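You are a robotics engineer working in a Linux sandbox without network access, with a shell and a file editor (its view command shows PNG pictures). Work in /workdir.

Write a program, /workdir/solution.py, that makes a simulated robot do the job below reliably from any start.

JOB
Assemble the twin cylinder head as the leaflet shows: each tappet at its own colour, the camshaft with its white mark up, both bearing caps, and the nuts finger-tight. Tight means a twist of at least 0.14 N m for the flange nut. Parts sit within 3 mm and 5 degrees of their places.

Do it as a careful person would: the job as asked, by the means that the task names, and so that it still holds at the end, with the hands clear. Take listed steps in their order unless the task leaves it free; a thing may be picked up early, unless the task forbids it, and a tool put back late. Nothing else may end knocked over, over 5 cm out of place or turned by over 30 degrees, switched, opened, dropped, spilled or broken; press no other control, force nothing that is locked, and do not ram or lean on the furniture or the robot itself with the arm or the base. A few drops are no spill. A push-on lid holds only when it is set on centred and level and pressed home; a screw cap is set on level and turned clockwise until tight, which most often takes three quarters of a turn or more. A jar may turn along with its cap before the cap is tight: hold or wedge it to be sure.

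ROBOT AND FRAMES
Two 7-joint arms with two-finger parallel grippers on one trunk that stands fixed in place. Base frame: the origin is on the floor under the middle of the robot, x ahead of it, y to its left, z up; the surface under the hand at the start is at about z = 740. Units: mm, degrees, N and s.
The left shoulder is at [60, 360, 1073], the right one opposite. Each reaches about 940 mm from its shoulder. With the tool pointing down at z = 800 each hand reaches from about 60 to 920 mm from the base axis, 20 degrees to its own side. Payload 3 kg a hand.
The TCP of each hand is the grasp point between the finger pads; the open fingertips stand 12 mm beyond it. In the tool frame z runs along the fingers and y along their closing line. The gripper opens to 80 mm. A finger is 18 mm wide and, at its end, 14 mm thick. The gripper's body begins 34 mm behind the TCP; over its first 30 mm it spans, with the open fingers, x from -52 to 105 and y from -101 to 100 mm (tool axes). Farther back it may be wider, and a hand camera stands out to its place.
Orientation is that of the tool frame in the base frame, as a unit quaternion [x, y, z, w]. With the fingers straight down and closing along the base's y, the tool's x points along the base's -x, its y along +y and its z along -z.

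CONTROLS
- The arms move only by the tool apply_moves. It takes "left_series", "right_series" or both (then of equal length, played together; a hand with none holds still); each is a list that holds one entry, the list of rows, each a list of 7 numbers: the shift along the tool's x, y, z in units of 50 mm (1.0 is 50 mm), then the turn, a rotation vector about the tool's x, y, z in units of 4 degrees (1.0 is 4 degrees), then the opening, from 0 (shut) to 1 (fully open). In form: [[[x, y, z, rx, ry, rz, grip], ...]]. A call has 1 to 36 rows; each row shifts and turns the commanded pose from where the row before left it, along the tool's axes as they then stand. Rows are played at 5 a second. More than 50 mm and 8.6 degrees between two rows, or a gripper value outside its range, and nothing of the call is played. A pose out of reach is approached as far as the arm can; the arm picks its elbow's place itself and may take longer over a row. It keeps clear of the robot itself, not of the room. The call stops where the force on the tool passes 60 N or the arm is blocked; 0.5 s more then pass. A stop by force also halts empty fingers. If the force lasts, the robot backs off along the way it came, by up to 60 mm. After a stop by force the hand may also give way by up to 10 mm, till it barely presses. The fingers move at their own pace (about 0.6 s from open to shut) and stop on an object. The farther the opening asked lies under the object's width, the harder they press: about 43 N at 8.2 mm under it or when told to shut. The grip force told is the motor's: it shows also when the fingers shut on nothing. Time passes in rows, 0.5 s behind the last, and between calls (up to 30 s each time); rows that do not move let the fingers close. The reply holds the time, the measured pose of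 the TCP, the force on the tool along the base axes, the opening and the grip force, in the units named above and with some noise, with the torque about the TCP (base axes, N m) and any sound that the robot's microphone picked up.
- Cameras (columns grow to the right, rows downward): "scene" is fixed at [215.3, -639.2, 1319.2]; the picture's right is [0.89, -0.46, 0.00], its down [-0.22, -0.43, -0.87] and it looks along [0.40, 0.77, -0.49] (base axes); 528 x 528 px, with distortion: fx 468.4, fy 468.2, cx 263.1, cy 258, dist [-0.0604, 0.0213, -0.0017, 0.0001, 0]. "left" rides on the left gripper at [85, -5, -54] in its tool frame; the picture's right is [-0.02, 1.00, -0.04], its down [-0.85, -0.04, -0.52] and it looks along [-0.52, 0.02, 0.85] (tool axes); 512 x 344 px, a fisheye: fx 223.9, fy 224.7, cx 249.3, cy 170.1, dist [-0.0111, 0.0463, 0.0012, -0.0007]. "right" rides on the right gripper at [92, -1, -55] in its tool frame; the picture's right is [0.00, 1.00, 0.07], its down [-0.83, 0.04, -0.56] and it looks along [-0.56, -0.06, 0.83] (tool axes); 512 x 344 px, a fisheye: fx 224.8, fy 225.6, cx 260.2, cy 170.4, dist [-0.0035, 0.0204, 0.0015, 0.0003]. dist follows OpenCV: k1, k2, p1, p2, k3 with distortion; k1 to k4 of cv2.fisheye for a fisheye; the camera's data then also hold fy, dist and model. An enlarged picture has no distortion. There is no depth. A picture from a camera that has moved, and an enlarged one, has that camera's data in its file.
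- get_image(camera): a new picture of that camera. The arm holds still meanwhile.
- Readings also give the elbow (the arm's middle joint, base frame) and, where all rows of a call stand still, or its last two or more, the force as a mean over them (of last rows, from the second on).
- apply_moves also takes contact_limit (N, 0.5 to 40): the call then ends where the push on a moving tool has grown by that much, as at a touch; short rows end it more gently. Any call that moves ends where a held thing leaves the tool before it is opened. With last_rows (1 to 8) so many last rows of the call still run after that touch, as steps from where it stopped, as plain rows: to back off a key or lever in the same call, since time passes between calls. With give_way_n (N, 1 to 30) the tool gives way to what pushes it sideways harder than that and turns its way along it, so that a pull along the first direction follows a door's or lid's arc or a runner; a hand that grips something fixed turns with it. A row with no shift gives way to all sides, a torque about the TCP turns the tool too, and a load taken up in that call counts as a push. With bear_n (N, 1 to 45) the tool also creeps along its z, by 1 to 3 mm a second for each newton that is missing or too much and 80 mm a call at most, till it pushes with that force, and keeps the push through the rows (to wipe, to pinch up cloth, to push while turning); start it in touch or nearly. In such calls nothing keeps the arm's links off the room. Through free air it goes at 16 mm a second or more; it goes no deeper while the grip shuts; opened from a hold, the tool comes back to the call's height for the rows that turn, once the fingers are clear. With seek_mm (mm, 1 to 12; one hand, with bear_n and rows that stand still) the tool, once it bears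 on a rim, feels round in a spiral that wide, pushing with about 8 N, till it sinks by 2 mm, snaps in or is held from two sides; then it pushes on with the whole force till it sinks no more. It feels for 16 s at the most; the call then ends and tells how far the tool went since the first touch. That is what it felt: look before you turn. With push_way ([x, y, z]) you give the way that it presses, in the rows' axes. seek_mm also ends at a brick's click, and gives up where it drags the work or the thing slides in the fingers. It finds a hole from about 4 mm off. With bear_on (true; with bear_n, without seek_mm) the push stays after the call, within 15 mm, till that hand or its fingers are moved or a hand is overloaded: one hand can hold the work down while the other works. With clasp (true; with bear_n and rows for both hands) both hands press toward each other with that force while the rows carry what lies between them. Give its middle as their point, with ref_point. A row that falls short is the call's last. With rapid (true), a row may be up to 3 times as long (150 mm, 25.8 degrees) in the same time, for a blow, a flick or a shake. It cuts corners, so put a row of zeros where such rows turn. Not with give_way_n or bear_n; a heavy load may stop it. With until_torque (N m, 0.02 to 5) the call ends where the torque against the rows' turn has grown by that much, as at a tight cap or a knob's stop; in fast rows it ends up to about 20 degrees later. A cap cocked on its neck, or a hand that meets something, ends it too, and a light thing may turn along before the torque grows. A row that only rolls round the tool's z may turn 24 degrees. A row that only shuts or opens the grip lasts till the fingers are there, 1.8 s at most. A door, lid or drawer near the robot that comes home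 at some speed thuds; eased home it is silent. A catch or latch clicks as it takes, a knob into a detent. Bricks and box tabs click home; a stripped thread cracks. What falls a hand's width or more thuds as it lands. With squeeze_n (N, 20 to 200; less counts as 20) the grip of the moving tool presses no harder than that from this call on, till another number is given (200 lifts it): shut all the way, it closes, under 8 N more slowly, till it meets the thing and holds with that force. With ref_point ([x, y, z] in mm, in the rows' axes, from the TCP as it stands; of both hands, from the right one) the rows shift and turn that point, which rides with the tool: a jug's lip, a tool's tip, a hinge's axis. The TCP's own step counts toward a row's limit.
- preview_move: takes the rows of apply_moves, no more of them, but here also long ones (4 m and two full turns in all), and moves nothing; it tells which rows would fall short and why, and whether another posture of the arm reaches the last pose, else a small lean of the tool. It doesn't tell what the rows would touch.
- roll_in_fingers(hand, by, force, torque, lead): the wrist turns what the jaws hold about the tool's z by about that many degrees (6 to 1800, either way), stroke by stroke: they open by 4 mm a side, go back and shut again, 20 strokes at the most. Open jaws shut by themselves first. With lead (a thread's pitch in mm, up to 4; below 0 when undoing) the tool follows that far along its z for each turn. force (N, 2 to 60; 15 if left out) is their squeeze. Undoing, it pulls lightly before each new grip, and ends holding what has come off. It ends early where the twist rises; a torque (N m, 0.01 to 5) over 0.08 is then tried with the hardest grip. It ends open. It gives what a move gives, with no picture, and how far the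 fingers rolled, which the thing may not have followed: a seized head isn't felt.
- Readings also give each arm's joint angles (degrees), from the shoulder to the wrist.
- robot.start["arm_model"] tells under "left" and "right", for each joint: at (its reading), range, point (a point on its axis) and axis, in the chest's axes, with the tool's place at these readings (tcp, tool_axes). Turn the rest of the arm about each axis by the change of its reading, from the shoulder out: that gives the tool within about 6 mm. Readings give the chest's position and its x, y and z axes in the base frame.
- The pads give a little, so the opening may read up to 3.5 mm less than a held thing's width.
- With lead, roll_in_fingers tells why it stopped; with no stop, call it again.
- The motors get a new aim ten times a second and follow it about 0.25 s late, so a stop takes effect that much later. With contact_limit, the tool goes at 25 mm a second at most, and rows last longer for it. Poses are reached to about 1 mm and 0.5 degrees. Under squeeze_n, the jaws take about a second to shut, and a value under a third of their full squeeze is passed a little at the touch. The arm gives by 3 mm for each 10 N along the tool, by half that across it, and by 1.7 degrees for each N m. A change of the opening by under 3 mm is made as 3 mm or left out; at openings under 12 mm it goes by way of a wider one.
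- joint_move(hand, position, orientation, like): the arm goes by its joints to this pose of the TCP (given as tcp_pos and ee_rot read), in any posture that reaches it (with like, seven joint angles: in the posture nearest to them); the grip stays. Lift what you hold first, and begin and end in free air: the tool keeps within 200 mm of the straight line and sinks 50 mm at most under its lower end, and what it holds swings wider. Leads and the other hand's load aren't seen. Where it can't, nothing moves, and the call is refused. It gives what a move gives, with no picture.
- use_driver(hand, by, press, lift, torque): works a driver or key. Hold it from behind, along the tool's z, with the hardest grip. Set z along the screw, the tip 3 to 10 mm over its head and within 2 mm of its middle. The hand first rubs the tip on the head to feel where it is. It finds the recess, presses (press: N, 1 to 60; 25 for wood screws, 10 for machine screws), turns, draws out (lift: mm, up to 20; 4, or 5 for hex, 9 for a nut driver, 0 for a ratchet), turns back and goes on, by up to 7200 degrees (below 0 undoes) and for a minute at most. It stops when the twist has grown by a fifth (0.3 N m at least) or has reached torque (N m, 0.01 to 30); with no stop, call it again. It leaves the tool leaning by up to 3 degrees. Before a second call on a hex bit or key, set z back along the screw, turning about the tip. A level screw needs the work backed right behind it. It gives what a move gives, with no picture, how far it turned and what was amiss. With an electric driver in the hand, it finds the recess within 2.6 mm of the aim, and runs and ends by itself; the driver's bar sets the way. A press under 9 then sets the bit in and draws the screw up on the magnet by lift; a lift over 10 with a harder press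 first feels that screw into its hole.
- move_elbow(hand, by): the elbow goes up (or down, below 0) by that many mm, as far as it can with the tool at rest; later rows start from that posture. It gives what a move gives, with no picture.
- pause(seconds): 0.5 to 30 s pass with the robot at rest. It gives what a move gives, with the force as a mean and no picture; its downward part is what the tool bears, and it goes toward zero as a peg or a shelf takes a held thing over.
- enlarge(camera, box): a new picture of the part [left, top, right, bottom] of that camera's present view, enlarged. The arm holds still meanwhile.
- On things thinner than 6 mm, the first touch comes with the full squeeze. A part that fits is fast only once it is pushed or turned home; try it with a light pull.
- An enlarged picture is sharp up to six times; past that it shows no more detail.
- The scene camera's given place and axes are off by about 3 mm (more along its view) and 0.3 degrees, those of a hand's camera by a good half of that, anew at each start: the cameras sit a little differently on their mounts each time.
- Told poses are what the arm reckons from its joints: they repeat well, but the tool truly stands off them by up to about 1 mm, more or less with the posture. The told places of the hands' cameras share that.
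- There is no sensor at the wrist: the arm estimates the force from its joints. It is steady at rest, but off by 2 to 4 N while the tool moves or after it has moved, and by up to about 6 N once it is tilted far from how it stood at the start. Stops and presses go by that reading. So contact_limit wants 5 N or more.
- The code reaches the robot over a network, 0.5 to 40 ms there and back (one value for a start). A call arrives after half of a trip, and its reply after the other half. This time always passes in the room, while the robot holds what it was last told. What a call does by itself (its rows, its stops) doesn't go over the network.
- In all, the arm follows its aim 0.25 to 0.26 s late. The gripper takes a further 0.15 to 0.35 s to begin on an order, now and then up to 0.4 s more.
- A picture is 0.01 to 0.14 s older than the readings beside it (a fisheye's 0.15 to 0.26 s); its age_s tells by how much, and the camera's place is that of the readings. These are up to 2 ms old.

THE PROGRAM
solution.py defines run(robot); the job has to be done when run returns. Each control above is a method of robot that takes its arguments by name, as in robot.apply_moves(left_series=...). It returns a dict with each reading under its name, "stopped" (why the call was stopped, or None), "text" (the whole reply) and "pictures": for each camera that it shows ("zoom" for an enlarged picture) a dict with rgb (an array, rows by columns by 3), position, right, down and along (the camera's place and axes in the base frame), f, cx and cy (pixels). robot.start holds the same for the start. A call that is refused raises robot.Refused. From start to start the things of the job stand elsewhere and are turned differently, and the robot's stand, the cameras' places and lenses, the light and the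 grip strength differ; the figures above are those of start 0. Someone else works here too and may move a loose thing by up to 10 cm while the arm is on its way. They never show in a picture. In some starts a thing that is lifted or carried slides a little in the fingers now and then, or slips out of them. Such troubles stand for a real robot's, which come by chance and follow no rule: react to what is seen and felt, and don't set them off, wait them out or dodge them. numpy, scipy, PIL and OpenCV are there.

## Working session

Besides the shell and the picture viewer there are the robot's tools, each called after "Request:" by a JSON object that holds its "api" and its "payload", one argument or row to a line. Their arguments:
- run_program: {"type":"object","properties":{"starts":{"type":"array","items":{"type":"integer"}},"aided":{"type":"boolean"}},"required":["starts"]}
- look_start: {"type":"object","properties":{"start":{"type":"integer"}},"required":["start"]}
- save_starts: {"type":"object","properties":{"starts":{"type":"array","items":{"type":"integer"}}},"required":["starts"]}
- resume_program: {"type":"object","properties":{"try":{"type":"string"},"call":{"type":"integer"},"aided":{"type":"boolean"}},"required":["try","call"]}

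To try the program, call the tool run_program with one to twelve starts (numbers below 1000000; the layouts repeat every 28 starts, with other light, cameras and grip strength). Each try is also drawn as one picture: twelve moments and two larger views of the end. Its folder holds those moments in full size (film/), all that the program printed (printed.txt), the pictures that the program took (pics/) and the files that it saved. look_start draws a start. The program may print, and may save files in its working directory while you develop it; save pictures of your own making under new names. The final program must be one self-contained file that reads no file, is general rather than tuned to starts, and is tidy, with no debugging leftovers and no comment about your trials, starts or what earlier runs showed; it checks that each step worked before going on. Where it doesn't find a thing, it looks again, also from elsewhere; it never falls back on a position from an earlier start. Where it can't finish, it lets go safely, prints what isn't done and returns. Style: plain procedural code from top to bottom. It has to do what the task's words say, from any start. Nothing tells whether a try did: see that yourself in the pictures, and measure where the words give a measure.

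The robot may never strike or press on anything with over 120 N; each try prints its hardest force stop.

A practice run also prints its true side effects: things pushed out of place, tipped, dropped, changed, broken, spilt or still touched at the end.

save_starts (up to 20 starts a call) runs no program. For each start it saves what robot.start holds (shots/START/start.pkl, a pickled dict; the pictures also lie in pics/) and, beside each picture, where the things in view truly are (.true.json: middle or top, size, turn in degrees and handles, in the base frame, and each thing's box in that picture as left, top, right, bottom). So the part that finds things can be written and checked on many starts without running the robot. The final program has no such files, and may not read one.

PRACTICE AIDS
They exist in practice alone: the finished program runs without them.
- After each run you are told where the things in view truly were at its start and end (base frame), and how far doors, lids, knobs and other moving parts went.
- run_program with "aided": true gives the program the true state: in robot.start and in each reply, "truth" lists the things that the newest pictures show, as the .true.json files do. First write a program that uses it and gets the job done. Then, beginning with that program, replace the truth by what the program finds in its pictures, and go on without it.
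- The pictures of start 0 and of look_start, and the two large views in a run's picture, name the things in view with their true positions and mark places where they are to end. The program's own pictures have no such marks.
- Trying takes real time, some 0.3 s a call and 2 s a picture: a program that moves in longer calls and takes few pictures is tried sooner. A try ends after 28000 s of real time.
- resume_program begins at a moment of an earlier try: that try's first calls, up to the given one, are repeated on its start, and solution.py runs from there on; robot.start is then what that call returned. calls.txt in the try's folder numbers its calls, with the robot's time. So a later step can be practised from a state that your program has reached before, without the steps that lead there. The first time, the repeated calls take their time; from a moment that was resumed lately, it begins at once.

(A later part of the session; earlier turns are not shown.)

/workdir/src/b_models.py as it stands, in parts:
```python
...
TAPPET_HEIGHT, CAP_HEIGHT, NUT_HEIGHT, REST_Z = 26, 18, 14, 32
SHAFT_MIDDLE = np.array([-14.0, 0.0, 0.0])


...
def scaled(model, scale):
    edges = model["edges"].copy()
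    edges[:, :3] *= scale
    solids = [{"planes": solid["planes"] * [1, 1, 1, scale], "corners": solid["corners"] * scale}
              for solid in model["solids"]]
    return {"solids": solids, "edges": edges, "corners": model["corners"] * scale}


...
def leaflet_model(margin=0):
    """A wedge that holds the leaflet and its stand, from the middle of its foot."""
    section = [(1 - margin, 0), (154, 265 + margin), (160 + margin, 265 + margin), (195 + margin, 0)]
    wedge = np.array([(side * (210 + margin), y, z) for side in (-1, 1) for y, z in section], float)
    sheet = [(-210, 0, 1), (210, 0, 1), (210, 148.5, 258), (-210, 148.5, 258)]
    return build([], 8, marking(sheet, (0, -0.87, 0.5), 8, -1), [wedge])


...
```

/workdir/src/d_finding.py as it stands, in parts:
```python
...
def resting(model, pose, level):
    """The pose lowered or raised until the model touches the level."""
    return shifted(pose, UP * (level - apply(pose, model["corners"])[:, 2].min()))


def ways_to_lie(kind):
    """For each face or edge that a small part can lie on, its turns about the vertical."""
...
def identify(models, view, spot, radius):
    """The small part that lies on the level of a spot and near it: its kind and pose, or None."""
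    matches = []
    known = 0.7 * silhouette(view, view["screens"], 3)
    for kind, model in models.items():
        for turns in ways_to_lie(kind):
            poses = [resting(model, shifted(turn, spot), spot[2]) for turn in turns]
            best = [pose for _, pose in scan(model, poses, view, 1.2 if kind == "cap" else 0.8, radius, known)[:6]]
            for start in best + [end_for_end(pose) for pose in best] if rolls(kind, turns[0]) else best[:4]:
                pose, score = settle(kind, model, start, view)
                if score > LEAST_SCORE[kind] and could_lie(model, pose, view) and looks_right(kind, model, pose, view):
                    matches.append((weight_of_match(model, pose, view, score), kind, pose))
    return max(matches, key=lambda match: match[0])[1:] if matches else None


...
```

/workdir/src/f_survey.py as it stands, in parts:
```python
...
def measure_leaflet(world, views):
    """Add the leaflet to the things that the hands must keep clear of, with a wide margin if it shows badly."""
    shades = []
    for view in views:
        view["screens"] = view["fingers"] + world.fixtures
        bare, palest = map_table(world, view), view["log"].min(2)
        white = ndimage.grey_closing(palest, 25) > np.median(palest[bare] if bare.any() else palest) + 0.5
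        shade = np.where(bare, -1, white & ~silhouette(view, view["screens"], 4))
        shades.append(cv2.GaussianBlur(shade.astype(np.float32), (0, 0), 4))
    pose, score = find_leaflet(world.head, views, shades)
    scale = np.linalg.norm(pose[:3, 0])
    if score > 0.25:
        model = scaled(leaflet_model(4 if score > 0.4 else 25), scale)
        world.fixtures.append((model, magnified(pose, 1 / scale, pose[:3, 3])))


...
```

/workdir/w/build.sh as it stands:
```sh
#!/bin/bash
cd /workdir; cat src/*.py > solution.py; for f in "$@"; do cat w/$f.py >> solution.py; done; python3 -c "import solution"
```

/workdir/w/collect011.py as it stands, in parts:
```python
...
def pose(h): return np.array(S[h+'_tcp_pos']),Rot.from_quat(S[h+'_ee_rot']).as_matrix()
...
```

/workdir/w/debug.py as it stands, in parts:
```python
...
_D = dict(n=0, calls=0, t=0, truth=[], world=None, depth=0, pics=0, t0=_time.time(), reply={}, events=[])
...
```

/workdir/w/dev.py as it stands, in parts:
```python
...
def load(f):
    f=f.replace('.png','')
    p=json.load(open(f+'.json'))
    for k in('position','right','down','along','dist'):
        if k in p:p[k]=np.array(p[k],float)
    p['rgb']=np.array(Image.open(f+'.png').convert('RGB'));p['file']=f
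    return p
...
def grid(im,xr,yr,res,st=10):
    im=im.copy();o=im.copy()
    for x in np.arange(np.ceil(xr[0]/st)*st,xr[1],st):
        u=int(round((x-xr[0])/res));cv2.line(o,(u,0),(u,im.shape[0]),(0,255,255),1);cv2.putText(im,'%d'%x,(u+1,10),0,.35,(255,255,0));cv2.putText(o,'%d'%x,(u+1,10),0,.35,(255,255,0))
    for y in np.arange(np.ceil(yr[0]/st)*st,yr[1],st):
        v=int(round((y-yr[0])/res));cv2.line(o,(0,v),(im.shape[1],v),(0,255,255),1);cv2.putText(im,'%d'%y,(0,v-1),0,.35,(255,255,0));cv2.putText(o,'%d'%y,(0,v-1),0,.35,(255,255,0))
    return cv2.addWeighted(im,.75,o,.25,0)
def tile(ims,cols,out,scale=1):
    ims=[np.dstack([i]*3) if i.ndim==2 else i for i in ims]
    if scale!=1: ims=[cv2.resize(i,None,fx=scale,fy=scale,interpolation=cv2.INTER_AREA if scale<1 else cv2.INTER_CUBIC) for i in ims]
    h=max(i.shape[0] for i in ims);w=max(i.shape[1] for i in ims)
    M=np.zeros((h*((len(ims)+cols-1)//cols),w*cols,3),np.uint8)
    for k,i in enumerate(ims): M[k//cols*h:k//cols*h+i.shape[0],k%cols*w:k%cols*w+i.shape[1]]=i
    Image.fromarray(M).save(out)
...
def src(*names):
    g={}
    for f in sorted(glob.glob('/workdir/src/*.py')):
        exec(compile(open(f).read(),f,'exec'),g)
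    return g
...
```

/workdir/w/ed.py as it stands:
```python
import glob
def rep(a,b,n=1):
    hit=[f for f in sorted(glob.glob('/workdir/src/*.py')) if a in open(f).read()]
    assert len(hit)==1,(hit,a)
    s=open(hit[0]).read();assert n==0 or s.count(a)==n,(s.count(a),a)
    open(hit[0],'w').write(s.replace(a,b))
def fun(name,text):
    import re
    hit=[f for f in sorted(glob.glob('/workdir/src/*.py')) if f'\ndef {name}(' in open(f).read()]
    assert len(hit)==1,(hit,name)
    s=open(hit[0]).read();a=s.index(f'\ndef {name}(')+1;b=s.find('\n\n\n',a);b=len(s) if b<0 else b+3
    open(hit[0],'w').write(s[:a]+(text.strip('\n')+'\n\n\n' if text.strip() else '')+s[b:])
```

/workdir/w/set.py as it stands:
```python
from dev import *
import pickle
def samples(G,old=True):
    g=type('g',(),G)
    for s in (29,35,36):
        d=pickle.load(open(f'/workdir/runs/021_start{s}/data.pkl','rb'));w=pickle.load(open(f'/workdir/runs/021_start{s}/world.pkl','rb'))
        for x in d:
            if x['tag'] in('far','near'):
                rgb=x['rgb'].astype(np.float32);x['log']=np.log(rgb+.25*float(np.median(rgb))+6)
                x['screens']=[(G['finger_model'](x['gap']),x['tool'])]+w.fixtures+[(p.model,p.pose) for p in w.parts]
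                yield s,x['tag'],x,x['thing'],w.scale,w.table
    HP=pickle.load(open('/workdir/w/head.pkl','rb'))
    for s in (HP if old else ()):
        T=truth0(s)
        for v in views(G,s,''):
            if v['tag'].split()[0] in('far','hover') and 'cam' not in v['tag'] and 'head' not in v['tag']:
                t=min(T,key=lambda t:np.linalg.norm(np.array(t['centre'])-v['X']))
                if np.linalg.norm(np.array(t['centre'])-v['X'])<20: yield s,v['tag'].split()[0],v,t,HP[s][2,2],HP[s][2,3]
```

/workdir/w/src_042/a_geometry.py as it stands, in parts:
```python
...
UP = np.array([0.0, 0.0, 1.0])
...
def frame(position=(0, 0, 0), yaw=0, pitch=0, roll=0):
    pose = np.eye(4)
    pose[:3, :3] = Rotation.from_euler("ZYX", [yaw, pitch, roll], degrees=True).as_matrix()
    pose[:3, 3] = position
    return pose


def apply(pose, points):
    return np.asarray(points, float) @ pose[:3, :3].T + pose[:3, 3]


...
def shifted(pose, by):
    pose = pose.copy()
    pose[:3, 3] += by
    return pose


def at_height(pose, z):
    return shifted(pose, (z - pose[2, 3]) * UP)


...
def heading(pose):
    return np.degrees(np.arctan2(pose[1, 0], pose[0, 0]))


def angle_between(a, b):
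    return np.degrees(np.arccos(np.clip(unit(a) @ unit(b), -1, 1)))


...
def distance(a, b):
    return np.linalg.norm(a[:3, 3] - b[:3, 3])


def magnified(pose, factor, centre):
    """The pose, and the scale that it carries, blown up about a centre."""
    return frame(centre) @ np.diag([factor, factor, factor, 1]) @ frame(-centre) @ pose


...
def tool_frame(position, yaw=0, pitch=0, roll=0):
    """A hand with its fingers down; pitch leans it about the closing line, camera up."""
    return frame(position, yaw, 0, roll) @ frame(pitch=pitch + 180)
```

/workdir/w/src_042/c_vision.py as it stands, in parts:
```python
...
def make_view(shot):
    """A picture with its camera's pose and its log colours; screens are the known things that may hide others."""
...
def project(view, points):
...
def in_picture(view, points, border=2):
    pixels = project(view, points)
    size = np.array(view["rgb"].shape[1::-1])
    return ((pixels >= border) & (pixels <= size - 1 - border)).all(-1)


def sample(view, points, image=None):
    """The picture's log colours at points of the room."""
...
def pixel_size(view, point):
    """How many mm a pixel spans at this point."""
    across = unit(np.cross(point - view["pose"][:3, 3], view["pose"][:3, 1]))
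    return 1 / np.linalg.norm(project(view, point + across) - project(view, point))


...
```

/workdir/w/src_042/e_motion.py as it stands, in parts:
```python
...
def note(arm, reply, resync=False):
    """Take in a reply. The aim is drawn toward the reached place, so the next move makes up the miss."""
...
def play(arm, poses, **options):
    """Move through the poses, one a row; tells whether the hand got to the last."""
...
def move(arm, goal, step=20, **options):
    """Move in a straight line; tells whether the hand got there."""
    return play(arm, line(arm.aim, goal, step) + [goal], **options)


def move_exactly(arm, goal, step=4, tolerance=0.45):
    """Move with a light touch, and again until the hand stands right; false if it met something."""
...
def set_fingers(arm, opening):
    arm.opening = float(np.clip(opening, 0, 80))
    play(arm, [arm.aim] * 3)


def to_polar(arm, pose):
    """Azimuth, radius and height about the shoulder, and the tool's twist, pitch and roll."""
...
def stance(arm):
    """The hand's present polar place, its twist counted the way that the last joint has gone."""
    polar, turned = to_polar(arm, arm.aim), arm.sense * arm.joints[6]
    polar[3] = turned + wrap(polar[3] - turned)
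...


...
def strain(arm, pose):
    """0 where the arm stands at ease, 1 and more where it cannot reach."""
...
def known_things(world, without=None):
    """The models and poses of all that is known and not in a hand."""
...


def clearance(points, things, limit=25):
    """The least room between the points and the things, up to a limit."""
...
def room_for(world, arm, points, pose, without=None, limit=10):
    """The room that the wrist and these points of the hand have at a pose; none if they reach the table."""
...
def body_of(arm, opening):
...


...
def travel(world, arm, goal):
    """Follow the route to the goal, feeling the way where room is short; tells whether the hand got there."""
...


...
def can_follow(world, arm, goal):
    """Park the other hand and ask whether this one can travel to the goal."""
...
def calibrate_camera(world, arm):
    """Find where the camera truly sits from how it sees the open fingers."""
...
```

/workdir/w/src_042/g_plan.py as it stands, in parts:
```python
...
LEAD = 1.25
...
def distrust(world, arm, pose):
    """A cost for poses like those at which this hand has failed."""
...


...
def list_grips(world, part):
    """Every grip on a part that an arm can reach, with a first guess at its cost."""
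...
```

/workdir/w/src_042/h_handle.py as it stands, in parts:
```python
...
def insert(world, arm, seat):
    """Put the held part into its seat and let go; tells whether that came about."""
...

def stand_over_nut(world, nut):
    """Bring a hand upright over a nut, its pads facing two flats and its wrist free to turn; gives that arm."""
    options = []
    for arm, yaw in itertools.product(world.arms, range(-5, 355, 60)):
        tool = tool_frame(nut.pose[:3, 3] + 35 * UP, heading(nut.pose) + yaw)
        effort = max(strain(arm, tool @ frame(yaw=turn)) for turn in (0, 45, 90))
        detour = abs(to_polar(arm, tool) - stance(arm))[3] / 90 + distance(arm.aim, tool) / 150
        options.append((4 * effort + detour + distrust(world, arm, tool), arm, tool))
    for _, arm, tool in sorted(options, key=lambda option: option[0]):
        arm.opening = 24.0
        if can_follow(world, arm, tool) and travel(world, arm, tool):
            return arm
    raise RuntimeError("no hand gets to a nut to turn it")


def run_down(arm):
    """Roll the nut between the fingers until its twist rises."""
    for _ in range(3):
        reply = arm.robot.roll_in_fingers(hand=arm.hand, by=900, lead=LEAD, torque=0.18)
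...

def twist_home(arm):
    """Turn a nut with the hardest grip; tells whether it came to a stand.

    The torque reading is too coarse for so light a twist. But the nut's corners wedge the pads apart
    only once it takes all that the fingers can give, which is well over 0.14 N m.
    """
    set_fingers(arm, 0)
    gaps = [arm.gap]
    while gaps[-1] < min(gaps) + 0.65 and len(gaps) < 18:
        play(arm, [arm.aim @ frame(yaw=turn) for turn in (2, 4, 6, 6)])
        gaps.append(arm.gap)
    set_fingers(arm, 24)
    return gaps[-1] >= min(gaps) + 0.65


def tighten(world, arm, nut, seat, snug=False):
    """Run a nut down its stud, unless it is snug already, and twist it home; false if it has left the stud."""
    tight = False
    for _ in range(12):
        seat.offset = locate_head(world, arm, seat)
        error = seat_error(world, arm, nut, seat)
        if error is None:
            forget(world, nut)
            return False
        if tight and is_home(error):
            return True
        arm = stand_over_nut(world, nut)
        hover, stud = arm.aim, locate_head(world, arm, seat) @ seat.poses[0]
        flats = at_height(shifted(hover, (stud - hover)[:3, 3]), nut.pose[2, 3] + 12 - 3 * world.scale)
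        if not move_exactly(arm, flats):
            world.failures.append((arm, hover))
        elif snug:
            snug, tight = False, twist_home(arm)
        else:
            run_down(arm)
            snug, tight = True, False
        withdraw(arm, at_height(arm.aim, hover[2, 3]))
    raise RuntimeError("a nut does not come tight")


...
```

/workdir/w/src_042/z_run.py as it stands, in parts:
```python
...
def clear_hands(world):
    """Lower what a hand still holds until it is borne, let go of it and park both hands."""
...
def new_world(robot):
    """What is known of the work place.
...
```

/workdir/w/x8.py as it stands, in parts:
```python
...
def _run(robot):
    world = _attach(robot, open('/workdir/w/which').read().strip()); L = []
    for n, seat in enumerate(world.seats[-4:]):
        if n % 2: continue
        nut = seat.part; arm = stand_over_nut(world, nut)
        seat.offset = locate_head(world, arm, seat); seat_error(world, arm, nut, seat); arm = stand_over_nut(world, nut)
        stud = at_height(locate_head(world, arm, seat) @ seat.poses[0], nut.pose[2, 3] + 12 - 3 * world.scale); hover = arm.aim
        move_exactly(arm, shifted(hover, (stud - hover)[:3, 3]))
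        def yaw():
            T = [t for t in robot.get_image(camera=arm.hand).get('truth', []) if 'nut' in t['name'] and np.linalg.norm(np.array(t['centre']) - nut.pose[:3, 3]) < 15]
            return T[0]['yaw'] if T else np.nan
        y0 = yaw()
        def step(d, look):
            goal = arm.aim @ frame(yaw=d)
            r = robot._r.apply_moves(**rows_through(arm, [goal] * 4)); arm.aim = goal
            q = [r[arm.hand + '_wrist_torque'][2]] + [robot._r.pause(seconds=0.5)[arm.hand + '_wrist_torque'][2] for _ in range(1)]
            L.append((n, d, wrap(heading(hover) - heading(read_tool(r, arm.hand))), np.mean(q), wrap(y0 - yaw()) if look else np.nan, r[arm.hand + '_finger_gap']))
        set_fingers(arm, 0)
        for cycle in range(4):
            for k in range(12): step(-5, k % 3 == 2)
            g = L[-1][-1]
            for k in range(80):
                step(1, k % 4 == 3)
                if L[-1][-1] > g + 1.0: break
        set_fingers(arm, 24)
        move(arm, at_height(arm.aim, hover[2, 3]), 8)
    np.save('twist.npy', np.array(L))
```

```bash
cd /workdir && python3 - <<'EOF'
import sys; sys.path.insert(0,'w')
from ed import *
rep('''    if score > 0.25:
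        model = scaled(leaflet_model(4 if score > 0.4 else 25), scale)
        world.fixtures.append((model, magnified(pose, 1 / scale, pose[:3, 3])))
''','''    model = scaled(leaflet_model(4 if score > 0.4 else 25), scale)
    world.fixtures.append((model, magnified(pose, 1 / scale, pose[:3, 3])))
''')
EOF
grep -n "install" runs/043_start16/debug.txt | cut -c1-110 | tail -8; tail -75 runs/043_start16/debug.txt | head -48 | cut -c1-260
```

```text
284: 207   388  <install -> None [5.2s]
285: 207   388  install  seat[778.4   4.3 858.2]
312: 227   423  <install -> None [3.3s]
313: 227   423  install  seat[ 734.  -169.6  858.2]
340: 244   451  <install -> None [2.5s]
349: 247   458  install  seat[804.   -2.2 873.6]
395:    install(world, seat)
400:  File "solution.py", line 1857, in install
 247   458  install  seat[804.   -2.2 873.6]
 247   458    pick  ({nut P([ 526.7 -208.5  745.6] y41.2 t0.1) False None},{nut P([ 695.8 -233.1  745.7] y0.3 t0.1) False None},{nut P([ 504.9 -110.2  745.7] y26.9 t0.1) False None},{nut P([ 629.8 -378.   745.7] y29.1 t0.3) False None}) seat
 248   458      plan_grip  ({nut P([ 526.7 -208.5  745.6] y41.2 t0.1) False None},{nut P([ 695.8 -233.1  745.7] y0.3 t0.1) False None},{nut P([ 504.9 -110.2  745.7] y26.9 t0.1) False None},{nut P([ 629.8 -378.   745.7] y29.1 t0.3) False None}) seat -> right P(
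 249   466      travel  right P([ 501.9 -108.1  816.3] y146.9 t156.0) -> True 
 250   466        identify   [ 504.89 -110.23  739.08] 10 -> (nut,P([ 503.  -110.8  745.4] y28.2 t0.3)) [1.0s]
 250   466          refit nut 0.78 (([-0.07,0.04,-0.23]),([0.09,0.01,-0.31]))
 250   466      look_again  right {nut P([ 504.9 -110.2  745.7] y26.9 t0.1) False None} -> True [1.6s]
 251   466      plan_grip  ({nut P([ 502.9 -110.8  745.1] y27.9 t0.3) False None}) seat -> right P([ 499.8 -108.9  755.7] y147.9 t156.0) w22.3 c2.1 
 252   469      travel  right P([ 499.6 -109.1  815.7] y147.9 t156.0) -> True 
 254   474        shut 11.5 45.0
 255   474          refit nut 0.66 (([-0.08,-0.03,0.44]),([-0.15,0.15,0.3]))
 255   474      measure_held  right -> True 
 255   474    <pick -> right [2.9s]
 255   474    insert  right seat
 255   474      line_up  right seat
 257   482        travel  right P([800.5  -3.4 910.2] y-164.1 t155.9) -> True 
 258   482            refit nut 0.63 (([0.,0.,0.39]),([-0.06,-0.48,0.29]))
 258   482        measure_held  right -> True 
 259   482          head off [-0.64 -0.77  0.36] [0.1  0.   0.01] [np.float64(0.58)]
 260   484      <line_up -> P([799.8  -4.3 883.7] y-163.9 t155.4) 
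 260   484      lower_in  right seat P([799.8  -4.3 883.7] y-163.9 t155.4)
 261   486      <lower_in -> True 
 263   489    <insert -> True 
 263   489    tighten  right {nut P([803.3  -3.2 880.7] y75.4 t0.3) False None} seat
 264   489        head off [-0.67 -0.37  1.51] [ 0.1  -0.01  0.02] [np.float64(0.63)]
 265   489          refit nut 0.65 (([0.08,-0.33,3.74]),([1.61,0.36,0.24]))
 265   489      seat_error  right {nut P([803.3  -3.2 880.7] y75.4 t0.3) False None} seat -> (5.74,1.65) 
 267   493          ! short right [-1.26 -0.38  0.6 ] 5.3 [17.2, 72.9, 30.6, 29.0, -31.0, 77.0, -160.1] []
 267   493      travel  right P([803.5  -2.9 915.8] y-169.1 t180.0) -> False 
 268   493        preview: right hand would fall short: row 6, 8, 10 (row 6: the arm is stretched; short by 3.0 mm and 7.0 degrees; no clear posture reaches the last pose from here; it does with the tool turned by [20.0, -23.0, 0.0] degrees about the base a
 269   493        preview: right hand would fall short: row 6, 8, 10, 12, 14, 17 (row 6: the arm is stretched; short by 3.0 mm and 5.0 degrees; no clear posture reaches the last pose from here; it does with the tool turned by [13.0, -27.0, 0.0] degrees abou
 270   493        preview: right hand would fall short: row 4, 5, 6, 7, 8, 9, 10, 11, 12, 13, 14, 15, 16, 17, 18 (row 4: the arm is stretched; short by 3.0 mm and 6.0 degrees; no clear posture reaches the last pose from here; it does with the tool turned by
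 271   493        preview: right hand would fall short: row 5, 6, 7, 8, 9, 10, 11, 12, 13, 14, 15, 16, 17, 18, 19, 20, 21, 22, 23, 24 (row 5: the arm is stretched; short by 2.0 mm and 10.0 degrees; no clear posture reaches the last pose from here; it does w
 272   493        preview: right hand would fall short: row 6, 7, 8, 9, 10, 11, 12, 13, 14, 15, 16, 17, 18, 19, 20, 21, 22, 23, 24, 25, 26, 27, 28, 29, 30 (row 6: the arm is stretched; short by 2.0 mm and 6.0 degrees; no clear posture reaches the last pose 
 274   502      travel  right P([ 330.2 -519.8 1123.3] y-0.0 t180.0) -> True 
 275   502        preview: left hand would fall short: row 29, 30, 31, 32 (row 29: the arm is stretched; short by 7.0 mm and 0.0 degrees; no clear posture reaches the last pose from here; it does with the tool turned by [-2.0, -30.0, 0.0] degrees about the 
 276   502        preview: left hand would fall short: row 29, 30, 31, 32 (row 29: the arm is stretched; short by 8.0 mm and 1.0 degrees; no clear posture reaches the last pose from here; it does with the tool turned by [-10.0, -28.0, 0.0] degrees about the
 277   502        preview: left hand would fall short: row 29, 30, 31, 32 (row 29: the arm is stretched; short by 7.0 mm and 0.0 degrees; no clear posture reaches the last pose from here; it does with the tool turned by [6.0, -29.0, 0.0] degrees about the b
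 278   502        preview: left hand would fall short: row 16, 17, 18 (row 16: the arm is stretched; short by 21.0 mm and 4.0 degrees; no clear posture reaches the last pose from here; it does with the tool turned by [6.0, -29.0, 0.0] degrees about the base
 279   502        preview: left hand would fall short: row 29, 30, 31, 32 (row 29: the arm is stretched; short by 8.0 mm and 0.0 degrees; no clear posture reaches the last pose from here; it does with the tool turned by [-10.0, -28.0, 0.0] degrees about the
 280   502        preview: left hand would fall short: row 20, 21, 22, 23 (row 20: the arm is stretched; short by 6.0 mm and 1.0 degrees; no clear posture reaches the last pose from here; it does with the tool turned by [-2.0, -30.0, 0.0] degrees about the 
 280   502  Traceback (most recent call last):
  File "solution.py", line 2040, in assemble
    try: _assemble(world)
         ~~~~~~~~~^^^^^^^
  File "solution.py", line 1925, in assemble
    install(world, seat)
    ~~~~~~~^^^^^^^^^^^^^
```

```bash
cd /workdir && python3 - <<'EOF'
import sys; sys.path.insert(0,'w')
from ed import *
fun('end_for_end','''def swung(pose, yaw, centre):
    """The pose after a turn about the vertical through a centre."""
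    return frame(centre, yaw) @ frame(-centre) @ pose


def end_for_end(pose):
    return swung(pose, 180, pose[:3, 3])
''')
fun('stand_over_nut','''def stand_over_nut(world, nut):
    """Bring a hand over a nut, its pads facing two flats and its wrist free to turn; gives that arm.

    The hand stands upright unless the nut is too far away for that.
    """
    options, tips = [], nut.pose[:3, 3] + 23 * UP
    for arm, yaw, pitch in itertools.product(world.arms, range(-5, 355, 60), (0, -18, 18)):
        tool = tool_frame(tips, heading(nut.pose) + yaw, pitch) @ frame(-TIPS)
        effort = max(strain(arm, swung(tool, -turn, tips)) for turn in (0, 30, 60 if pitch else 90))
        detour = abs(to_polar(arm, tool) - stance(arm))[3] / 90 + distance(arm.aim, tool) / 150
        cost = 4 * effort + 20 * (effort > 1.08) + abs(pitch) / 2 + detour + distrust(world, arm, tool)
        options.append((cost, arm, tool))
    for _, arm, tool in sorted(options, key=lambda option: option[0]):
        arm.opening = 24.0
        if can_follow(world, arm, tool) and travel(world, arm, tool):
            return arm
    raise RuntimeError("no hand gets to a nut to turn it")
''')
fun('twist_home','''def twist_home(arm):
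    """Turn a nut with the hardest grip, flat by flat and once round at most; tells whether it came to a stand.

    The torque reading is too coarse for so light a twist. But the nut's corners wedge the pads apart
    only once it takes all that the fingers can give, which is well over 0.14 N m.
    """
    start = arm.aim
    for stroke in range(1, 7):
        set_fingers(arm, 0)
        gaps = [arm.gap]
        while gaps[-1] < min(gaps) + 0.65 and len(gaps) <= 10:
            play(arm, [swung(arm.aim, -turn, apply(arm.aim, TIPS)) for turn in (2, 4, 6, 6)])
            gaps.append(arm.gap)
        set_fingers(arm, 24)
        if gaps[-1] >= min(gaps) + 0.65:
            return True
        if not move_exactly(arm, shifted(start, -stroke * LEAD / 6 * UP)):
            break
    return False
''')
rep('''        flats = at_height(shifted(hover, (stud - hover)[:3, 3]), nut.pose[2, 3] + 12 - 3 * world.scale)
        if not move_exactly(arm, flats):
            world.failures.append((arm, hover))
        elif snug:
''','''        leans = angle_between(hover[:3, 2], -UP) > 9
        tips = np.r_[stud[:2, 3], nut.pose[2, 3] - (2 if leans else 3) * world.scale]
        if not move_exactly(arm, shifted(hover, tips - apply(hover, TIPS))):
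            world.failures.append((arm, hover))
        elif snug or leans:
''')
rep('SHAFT_MIDDLE = np.array([-14.0, 0.0, 0.0])','SHAFT_MIDDLE = np.array([-14.0, 0.0, 0.0])\nTIPS = np.array([0.0, 0.0, 12.0])  # between the fingertips, in the tool\'s frame')
EOF
cat w/x8.py; cat w/ed.py; tail -22 runs/043_start16/debug.txt | cut -c1-150 | tail -13
```

```text
def _attach(robot, run):
    world = _pickle.load(open(f'/workdir/runs/{run}/world.pkl', 'rb')); _D['world'] = world
    r = robot.pause(seconds=0.5)
    for a in world.arms: a.robot = robot; note(a, r, True); a.opening = a.gap
    return world
def _run(robot):
    world = _attach(robot, open('/workdir/w/which').read().strip()); L = []
    for n, seat in enumerate(world.seats[-4:]):
        if n % 2: continue
        nut = seat.part; arm = stand_over_nut(world, nut)
        seat.offset = locate_head(world, arm, seat); seat_error(world, arm, nut, seat); arm = stand_over_nut(world, nut)
        stud = at_height(locate_head(world, arm, seat) @ seat.poses[0], nut.pose[2, 3] + 12 - 3 * world.scale); hover = arm.aim
        move_exactly(arm, shifted(hover, (stud - hover)[:3, 3]))
        def yaw():
            T = [t for t in robot.get_image(camera=arm.hand).get('truth', []) if 'nut' in t['name'] and np.linalg.norm(np.array(t['centre']) - nut.pose[:3, 3]) < 15]
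            return T[0]['yaw'] if T else np.nan
        y0 = yaw()
        def step(d, look):
            goal = arm.aim @ frame(yaw=d)
            r = robot._r.apply_moves(**rows_through(arm, [goal] * 4)); arm.aim = goal
            q = [r[arm.hand + '_wrist_torque'][2]] + [robot._r.pause(seconds=0.5)[arm.hand + '_wrist_torque'][2] for _ in range(1)]
            L.append((n, d, wrap(heading(hover) - heading(read_tool(r, arm.hand))), np.mean(q), wrap(y0 - yaw()) if look else np.nan, r[arm.hand + '_finger_gap']))
        set_fingers(arm, 0)
        for cycle in range(4):
            for k in range(12): step(-5, k % 3 == 2)
            g = L[-1][-1]
            for k in range(80):
                step(1, k % 4 == 3)
                if L[-1][-1] > g + 1.0: break
        set_fingers(arm, 24)
        move(arm, at_height(arm.aim, hover[2, 3]), 8)
    np.save('twist.npy', np.array(L))
import glob
def rep(a,b,n=1):
    hit=[f for f in sorted(glob.glob('/workdir/src/*.py')) if a in open(f).read()]
    assert len(hit)==1,(hit,a)
    s=open(hit[0]).read();assert n==0 or s.count(a)==n,(s.count(a),a)
    open(hit[0],'w').write(s.replace(a,b))
def fun(name,text):
    import re
    hit=[f for f in sorted(glob.glob('/workdir/src/*.py')) if f'\ndef {name}(' in open(f).read()]
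    assert len(hit)==1,(hit,name)
    s=open(hit[0]).read();a=s.index(f'\ndef {name}(')+1;b=s.find('\n\n\n',a);b=len(s) if b<0 else b+3
    open(hit[0],'w').write(s[:a]+(text.strip('\n')+'\n\n\n' if text.strip() else '')+s[b:])

 280   502  head P([756.2 -82.6 739.1] y-104.3 t0.0) 0.9447296145484417 ['P([ 912.  -128.5  740.4] y-87.2 t0.4)', 'P([582.2 -39.  738.9] y75.7 t0.0)']
 280   502  {camshaft P([755.6 -83.4 849.1] y-104.4 t0.7) True None} [  0.9  -0.5 116.5]
 280   502  {nut P([ 526.7 -208.5  745.6] y41.2 t0.1) False None} [ 189.1 -202.4    6.9]
 280   502  {nut P([ 695.8 -233.1  745.7] y0.3 t0.1) False None} [170.1 -22.6   7. ]
 280   502  {nut P([803.5  -2.9 880.8] y75.9 t1.7) False None} [-94.1  27.6 150. ]
 280   502  {cap P([776.    3.3 858.1] y75.0 t0.2) True None} [-93.3  -2.2 126. ]
 280   502  {tappet P([ 749.5 -102.4  823.3] y15.6 t0.2) True green} [22.  -1.7 89.1]
 280   502  {nut P([ 629.8 -378.   745.7] y29.1 t0.3) False None} [336.  -52.3   7. ]
 280   502  {cap P([ 731.2 -170.9  857.5] y75.7 t0.6) True None} [ 97.1  -2.5 125.3]
 280   502  {tappet P([768.4 -29.3 823.1] y15.6 t1.2) True red} [-57.8  -1.5  88.9]
 280   502  {tappet P([758.8 -66.2 823.6] y60.7 t0.0) True yellow} [-17.5  -1.7  89.4]
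 280   502  {tappet P([ 740.1 -139.6  823.5] y75.6 t0.3) True blue} [62.6 -1.6 89.3]
```

```bash
cd /workdir && cat > w/x9.py <<'EOF'


def _attach(robot, run):
    world = _pickle.load(open(f'/workdir/runs/{run}/world.pkl', 'rb')); _D['world'] = world
    r = robot.pause(seconds=0.5)
    for a in world.arms: a.robot = robot; note(a, r, True); a.opening = a.gap
    return world
def _run(robot):
    world = _attach(robot, '043_start16')
    seat = world.seats[7]; nut = min(world.parts, key=lambda p: distance(p.pose, seat.poses[0]))
    print(tighten(world, world.arms[1], nut, seat))
    print(tighten(world, stand_over_nut(world, nut), nut, seat, True))
    clear_hands(world)
EOF
w/build.sh debug x9
```

```text
(no output)
```

Request:
{"api": "resume_program", "payload": {
  "try": "043_start16",
  "call": 263,
  "aided": true
}}

```text
start 16: the program ran to its end; ended at 1256 s after 541 calls; force stops 0; side effects: none; picture: runs/044_start16/film.png
truly, at the start (base frame, mm): red tappet middle [775.0, 194.0, 750.0], turned -134.0 degrees; yellow tappet middle [658.0, 39.0, 750.0], turned -130.0 degrees; green tappet middle [663.0, 213.0, 750.0], turned 37.0 degrees; blue tappet middle [764.0, 126.0, 750.0], turned -142.0 degrees; camshaft middle [583.0, -26.0, 769.0], turned -104.0 degrees; bearing cap middle [727.0, -265.0, 746.0], turned -37.0 degrees; bearing cap middle [804.0, -363.0, 746.0], turned 148.0 degrees; flange nut middle [502.0, -111.0, 744.0], turned -3.0 degrees; flange nut middle [630.0, -377.0, 744.0], turned 85.0 degrees; flange nut middle [693.0, -235.0, 744.0], turned -150.0 degrees; flange nut middle [523.0, -210.0, 744.0], turned -110.0 degrees
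truly, at the end (base frame, mm): red tappet middle [769.0, -29.0, 824.0], turned -119.0 degrees; yellow tappet middle [759.0, -66.0, 824.0], turned -71.0 degrees; green tappet middle [750.0, -102.0, 824.0], turned 53.0 degrees; blue tappet middle [740.0, -139.0, 824.0], turned -81.0 degrees; camshaft middle [758.0, -71.0, 849.0], turned -104.0 degrees; bearing cap middle [777.0, 3.0, 858.0], turned -105.0 degrees; bearing cap middle [732.0, -171.0, 858.0], turned 76.0 degrees; flange nut middle [802.0, -4.0, 873.0], turned -90.0 degrees; flange nut middle [630.0, -377.0, 744.0], turned 85.0 degrees; flange nut middle [693.0, -235.0, 744.0], turned -150.0 degrees; flange nut middle [523.0, -210.0, 744.0], turned -110.0 degrees
True
True
TRUE tap4 2.7/0 cam1 1.9/1 cap2 2.5/0 nut4 262.1/0
real 1012 cpu 6
```

```bash
cd /workdir && grep -v "head off\|refit" runs/044_start16/debug.txt | cut -c1-170 | head -30
```

```text
   1   490    * pause {'seconds': 0.5} [799.6, -4.4, 926.3] F [0.9, -1.8, -1.7] gap 19.6 []
   1   490  tighten  right {nut P([803.5  -2.9 880.8] y75.9 t1.7) False None} seat[804.   -2.2 873.6]
   3   490    seat_error  right {nut P([803.5  -2.9 880.8] y75.9 t1.7) False None} seat -> (6.30,0.26) 
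   4   490      preview: right hand would fall short: row 13, 14, 15, 17 (row 13: the arm is stretched; short by 1.0 mm and 6.0 degrees; another posture of the arm reache
   6   500    travel  right P([ 330.2 -519.8 1123.3] y-0.0 t180.0) -> True 
   8   509    travel  left P([800.   -3.8 914.6] y10.9 t162.0) -> True 
  11   513      shut 11.5 44.9
  26   534      shut 11.5 44.9
  39   554      shut 11.5 45.2
  52   573      shut 11.5 45.5
  68   595      shut 11.5 45.7
  82   616      shut 11.5 45.3
  97   637    seat_error  left {nut P([803.7  -3.  880.2] y75.9 t0.4) False None} seat -> (4.51,0.28) 
  99   638    travel  left P([798.9  -3.7 912.1] y9.4 t162.0) -> True 
 105   646      shut 11.5 45.4
 119   666      shut 11.5 45.4
 135   688      shut 11.5 44.7
 149   709      shut 11.5 45.5
 165   731      shut 11.5 45.5
 180   752      shut 11.5 45.8
 198   775    seat_error  left {nut P([802.6  -3.1 877.7] y74.4 t0.3) False None} seat -> (3.82,0.20) 
 200   777    travel  left P([799.2  -3.8 910.9] y10.3 t162.0) -> True 
 203   781      shut 11.5 45.4
 219   803      shut 11.5 44.6
 233   823      shut 11.5 44.9
 246   842      shut 11.5 44.8
 259   862      shut 11.5 45.9
 273   882      shut 11.5 45.1
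 291   906    seat_error  left {nut P([802.8  -3.1 876.5] y75.3 t0.2) False None} seat -> (2.16,0.22) 
 293   908    travel  left P([799.1  -3.8 909.8] y8.9 t162.0) -> True 
```

```bash
cd /workdir && cat runs/042_start23/printed.txt; cat > w/t40.py <<'EOF'
from set import *
import os
G=src(); globals().update(G)
run=sys.argv[1]; X=np.array(eval(sys.argv[2]),float); last=int(sys.argv[3])
F=sorted(glob.glob(f'runs/{run}/pics/*_zoom.png'),key=lambda f:int(os.path.basename(f).split('_')[0]))
print(len(F),F[-1])
ims=[]
for f in F[-last:]:
    v=make_view(load(f))
    if in_picture(v,X,15) and (X-v['pose'][:3,3])@v['pose'][:3,2]>0:
        u=project(v,X); r=45/pixel_size(v,X)
        M=np.array([[r/80,0,u[0]-r],[0,r/80,u[1]-r]])
        im=cv2.warpAffine(v['rgb'],M,(160,160),flags=cv2.INTER_CUBIC|cv2.WARP_INVERSE_MAP)
        cv2.putText(im,os.path.basename(f).split('_')[0]+' f%d'%v['f'],(2,12),0,.4,(0,255,255)); ims.append(im)
tile(ims[-40:],8,'w/m.png')
EOF
rm -f w/m.png; python3 w/t40.py 042_start23 609,83,748 200
```

```text
A nut has slipped out of the fingers.
Stopped: a nut is nowhere to be seen
Not fitted: nut
229 runs/042_start23/pics/610_zoom.png
```

View /workdir/w/m.png

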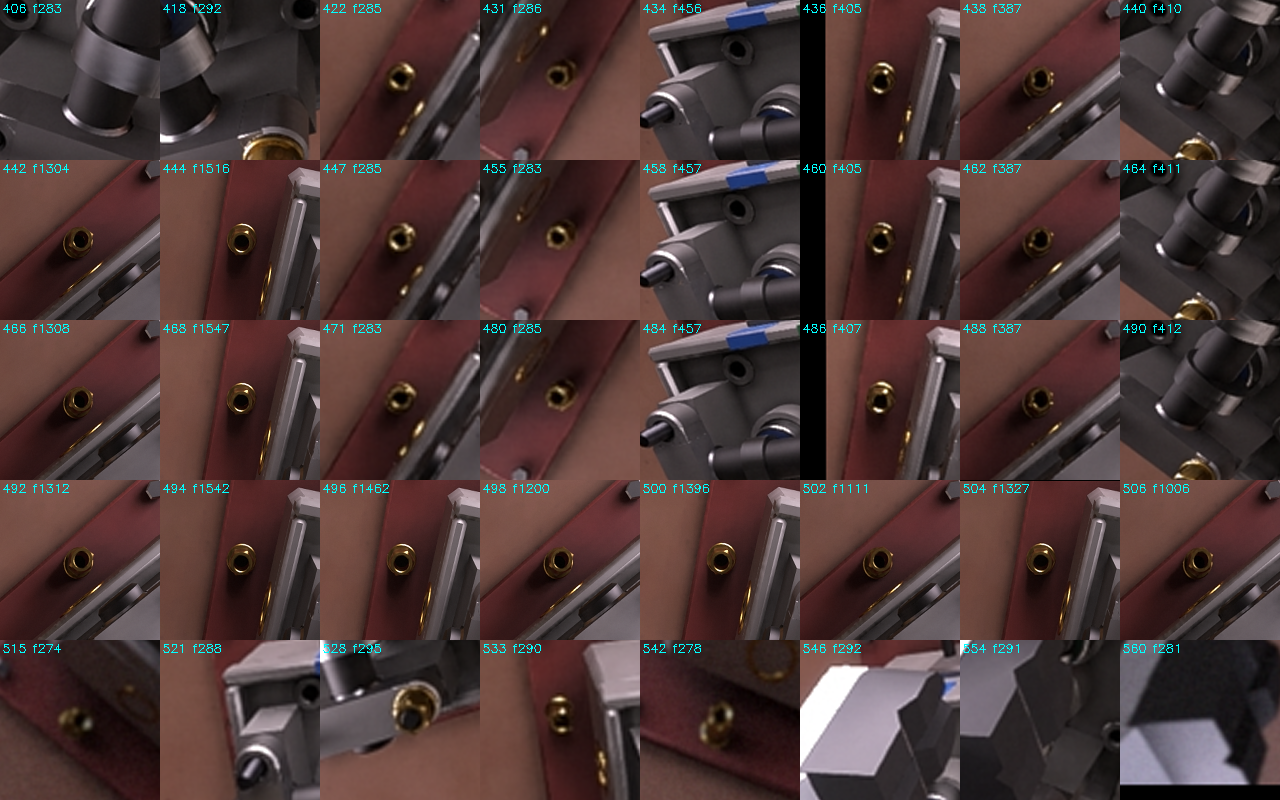

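```bash
cd /workdir && cat > w/t44.py <<'EOF'
# where round the head can a part be gripped?
from set import *
import time
G=src(); globals().update(G)
w=pickle.load(open('runs/043_start23/world.pkl','rb')); s=w.scale
for a in w.arms: a.part=None
w.failures=[]; allp=list(w.parts); rng=np.random.default_rng(0)
def feasible(part):
    things=known_things(w,part); gs=list_grips(w,part)
    gs.sort(key=lambda g:g.cost)
    for g in gs:
        if room_for(w,g.arm,body_of(g.arm,g.opening),g.tool,part,1.5)>=1: return True
    return False
for kind,way in eval(sys.argv[1]):
    order=['tappet','camshaft','cap','nut']
    base=[p for p in allp if order.index(p.kind)<order.index(kind)]
    m=w.models[kind]; print(kind,way); t=time.time()
    for name,f in (('+x y0',lambda d:(115+d,0)),('+x y-20',lambda d:(115+d,-20)),('+x y50',lambda d:(115+d,50)),('-x y0',lambda d:(-115-d,0)),('-x y-35',lambda d:(-115-d,-35)),('-y x40',lambda d:(40,-62-d)),('-y x95',lambda d:(95,-62-d)),('+y x95',lambda d:(95,62+d))):
        row=''
        for d in range(10,50,5):
            T=ways_to_lie(kind)[way]; x,y=f(d); z=6 if abs(x)<=150 and abs(y)<=85 else 0
            spot=apply(w.head,np.array([x,y,z])*s); pose=resting(m,shifted(T[rng.integers(len(T))],spot),spot[2])
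            p=SimpleNamespace(kind=kind,model=m,pose=pose,seated=False,colour=None); w.parts=base+[p]
            if clearance(apply(pose,m['edges'][:,:3]),w.fixtures[:1])<-1: row+=' '; continue
            row+='.' if feasible(p) else 'X'
        print('  ',name.ljust(8),row,flush=True)
    print(round(time.time()-t))
EOF
(timeout 550 python3 w/t44.py "[('nut',0),('nut',1)]" > w/o0.txt & timeout 550 python3 w/t44.py "[('tappet',0),('tappet',1)]" > w/o1.txt; wait); paste w/o0.txt w/o1.txt
```

```text
nut 0	tappet 0
   +x y0    XX.... .	   +x y0     .....  
   +x y-20  XX.... .	   +x y-20   .....  
   +x y50   XX.... .	   +x y50    .....  
   -x y0    XXXXXX X	   -x y0     .....  
   -x y-35  XXX... .	   -x y-35   .....  
   -y x40   ...  ...	   -y x40     .   ..
   -y x95   XXX  ...	   -y x95    X.   ..
   +y x95   XXX  ...	   +y x95    X.   ..
60	26
nut 1	tappet 1
   +x y0    XXX... .	   +x y0      ....  
   +x y-20  XXX... .	   +x y-20   .....  
   +x y50   XXX... .	   +x y50    .....  
   -x y0    XXXXXX X	   -x y0      ....  
   -x y-35  XXXX.. .	   -x y-35    ....  
   -y x40   XX.  X..	   -y x40     .   ..
   -y x95   X.X  XX.	   -y x95     .   ..
   +y x95   XXX  ...	   +y x95     .   ..
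104	46
```

```bash
cd /workdir && cat > w/x10.py <<'EOF'


def _run(robot):
    world = new_world(robot); out = []
    left, right = world.arms
    for yaw in (90, 0):
        travel(world, left, tool_frame((560, 330, 1120), 90, 60))
        travel(world, right, tool_frame((560, 0, 1020), yaw))
        v = _picture(world, left, apply(right.tool, (20, 0, -60)), 130)
        out.append((v, right.tool, right.mount, right.gap))
        travel(world, left, tool_frame((560, 330, 1120), -90, 100))
        v = _picture(world, left, apply(right.tool, (20, 0, -60)), 130)
        out.append((v, right.tool, right.mount, right.gap))
    _pickle.dump(out, open('hand.pkl', 'wb'))
EOF
grep -ln "hand_points" w/t*.py w/x*.py; ls runs | head -30 | tr '\n' ' '
```

```text
002_start1 003_start1 005_start2 005_start4 006_start1 007_start1 008_start1 009_start1 010_start1 011_start0 011_start1 011_start10 011_start11 011_start2 011_start3 011_start4 011_start5 011_start6 011_start7 011_start8 011_start9 012_start0 012_start1 012_start2 012_start3 012_start4 012_start5 013_start13 013_start4 014_start1 
```

```bash
cd /workdir && cat > w/x10.py <<'EOF'


def _run(robot):
    world = new_world(robot); out = []
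    right = world.arms[1]; calibrate_camera(world, right)
    s = robot.start['pictures']['scene']; eye = np.array(s['position']); d = np.array(s['along'])
    c = eye + 560 * d
    T = tool_frame(c, np.degrees(np.arctan2(-d[0], d[1])), 0, np.degrees(np.arcsin(d[2]))) @ frame((-25, 0, 60))
    right.opening = 20
    travel(world, right, T); move(right, T)
    r = robot.enlarge(camera='scene', box=[int(s['cx'] - 95), int(s['cy'] - 95), int(s['cx'] + 95), int(s['cy'] + 95)])
    _pickle.dump((make_view(r['pictures']['zoom']), right.tool, right.mount, right.gap), open('hand.pkl', 'wb'))
EOF
w/build.sh debug x10
```

```text
(no output)
```

Request:
{"api": "run_program", "payload": {
  "starts": [0]
}}

```text
start 0: the program ran to its end; ended at 6 s after 7 calls; force stops 0; side effects: none; picture: runs/045_start0/film.png
truly, at the start (base frame, mm): red tappet middle [542.0, 429.0, 754.0], turned 46.0 degrees; yellow tappet middle [489.0, 509.0, 754.0], turned -53.0 degrees; green tappet middle [624.0, 403.0, 754.0], turned 122.0 degrees; blue tappet middle [566.0, 330.0, 754.0], turned -146.0 degrees; camshaft middle [493.0, 134.0, 775.0], turned -95.0 degrees; bearing cap middle [656.0, -123.0, 750.0], turned -148.0 degrees; bearing cap middle [662.0, -261.0, 750.0], turned 98.0 degrees; flange nut middle [445.0, -126.0, 748.0], turned -157.0 degrees; flange nut middle [449.0, -187.0, 748.0], turned 12.0 degrees; flange nut middle [512.0, -41.0, 748.0], turned 15.0 degrees; flange nut middle [547.0, -198.0, 748.0], turned 101.0 degrees
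truly, at the end (base frame, mm): red tappet middle [542.0, 429.0, 754.0], turned 46.0 degrees; yellow tappet middle [489.0, 509.0, 754.0], turned -53.0 degrees; green tappet middle [624.0, 403.0, 754.0], turned 122.0 degrees; blue tappet middle [566.0, 330.0, 754.0], turned -146.0 degrees; camshaft middle [493.0, 134.0, 775.0], turned -95.0 degrees; bearing cap middle [656.0, -123.0, 750.0], turned -148.0 degrees; bearing cap middle [662.0, -261.0, 750.0], turned 98.0 degrees; flange nut middle [445.0, -126.0, 748.0], turned -157.0 degrees; flange nut middle [449.0, -187.0, 748.0], turned 12.0 degrees; flange nut middle [512.0, -41.0, 748.0], turned 15.0 degrees; flange nut middle [547.0, -198.0, 748.0], turned 101.0 degrees
real 5 cpu 0
```

```bash
cd /workdir && cat > w/t45.py <<'EOF'
from set import *
G=src(); globals().update(G)
v,T,M,gap=pickle.load(open(sorted(glob.glob('runs/*/hand.pkl'))[-1],'rb')); print(M[:3,3],M[:3,2])
xr,zr,res=(-90,140),(-170,30),.25
P=np.stack(np.meshgrid(np.arange(*xr,res),[0],np.arange(*zr,res),indexing='ij'),-1)[:,0].transpose(1,0,2)
im=sample(v,apply(T,P),v['rgb']); im=(255*(im/255.)**.6).astype(np.uint8); im=grid(np.ascontiguousarray(im),xr,zr,res,20)
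a=SimpleNamespace(mount=M)
for x,y,z in body_of(a,gap): cv2.circle(im,(int((x-xr[0])/res),int((z-zr[0])/res)),2,(255,0,0),-1)
Image.fromarray(im).save('w/m.png')
EOF
rm -f w/m.png; python3 w/t45.py
```

```text
[ 92.72  -2.47 -56.39] [-0.56 -0.06  0.83]
```

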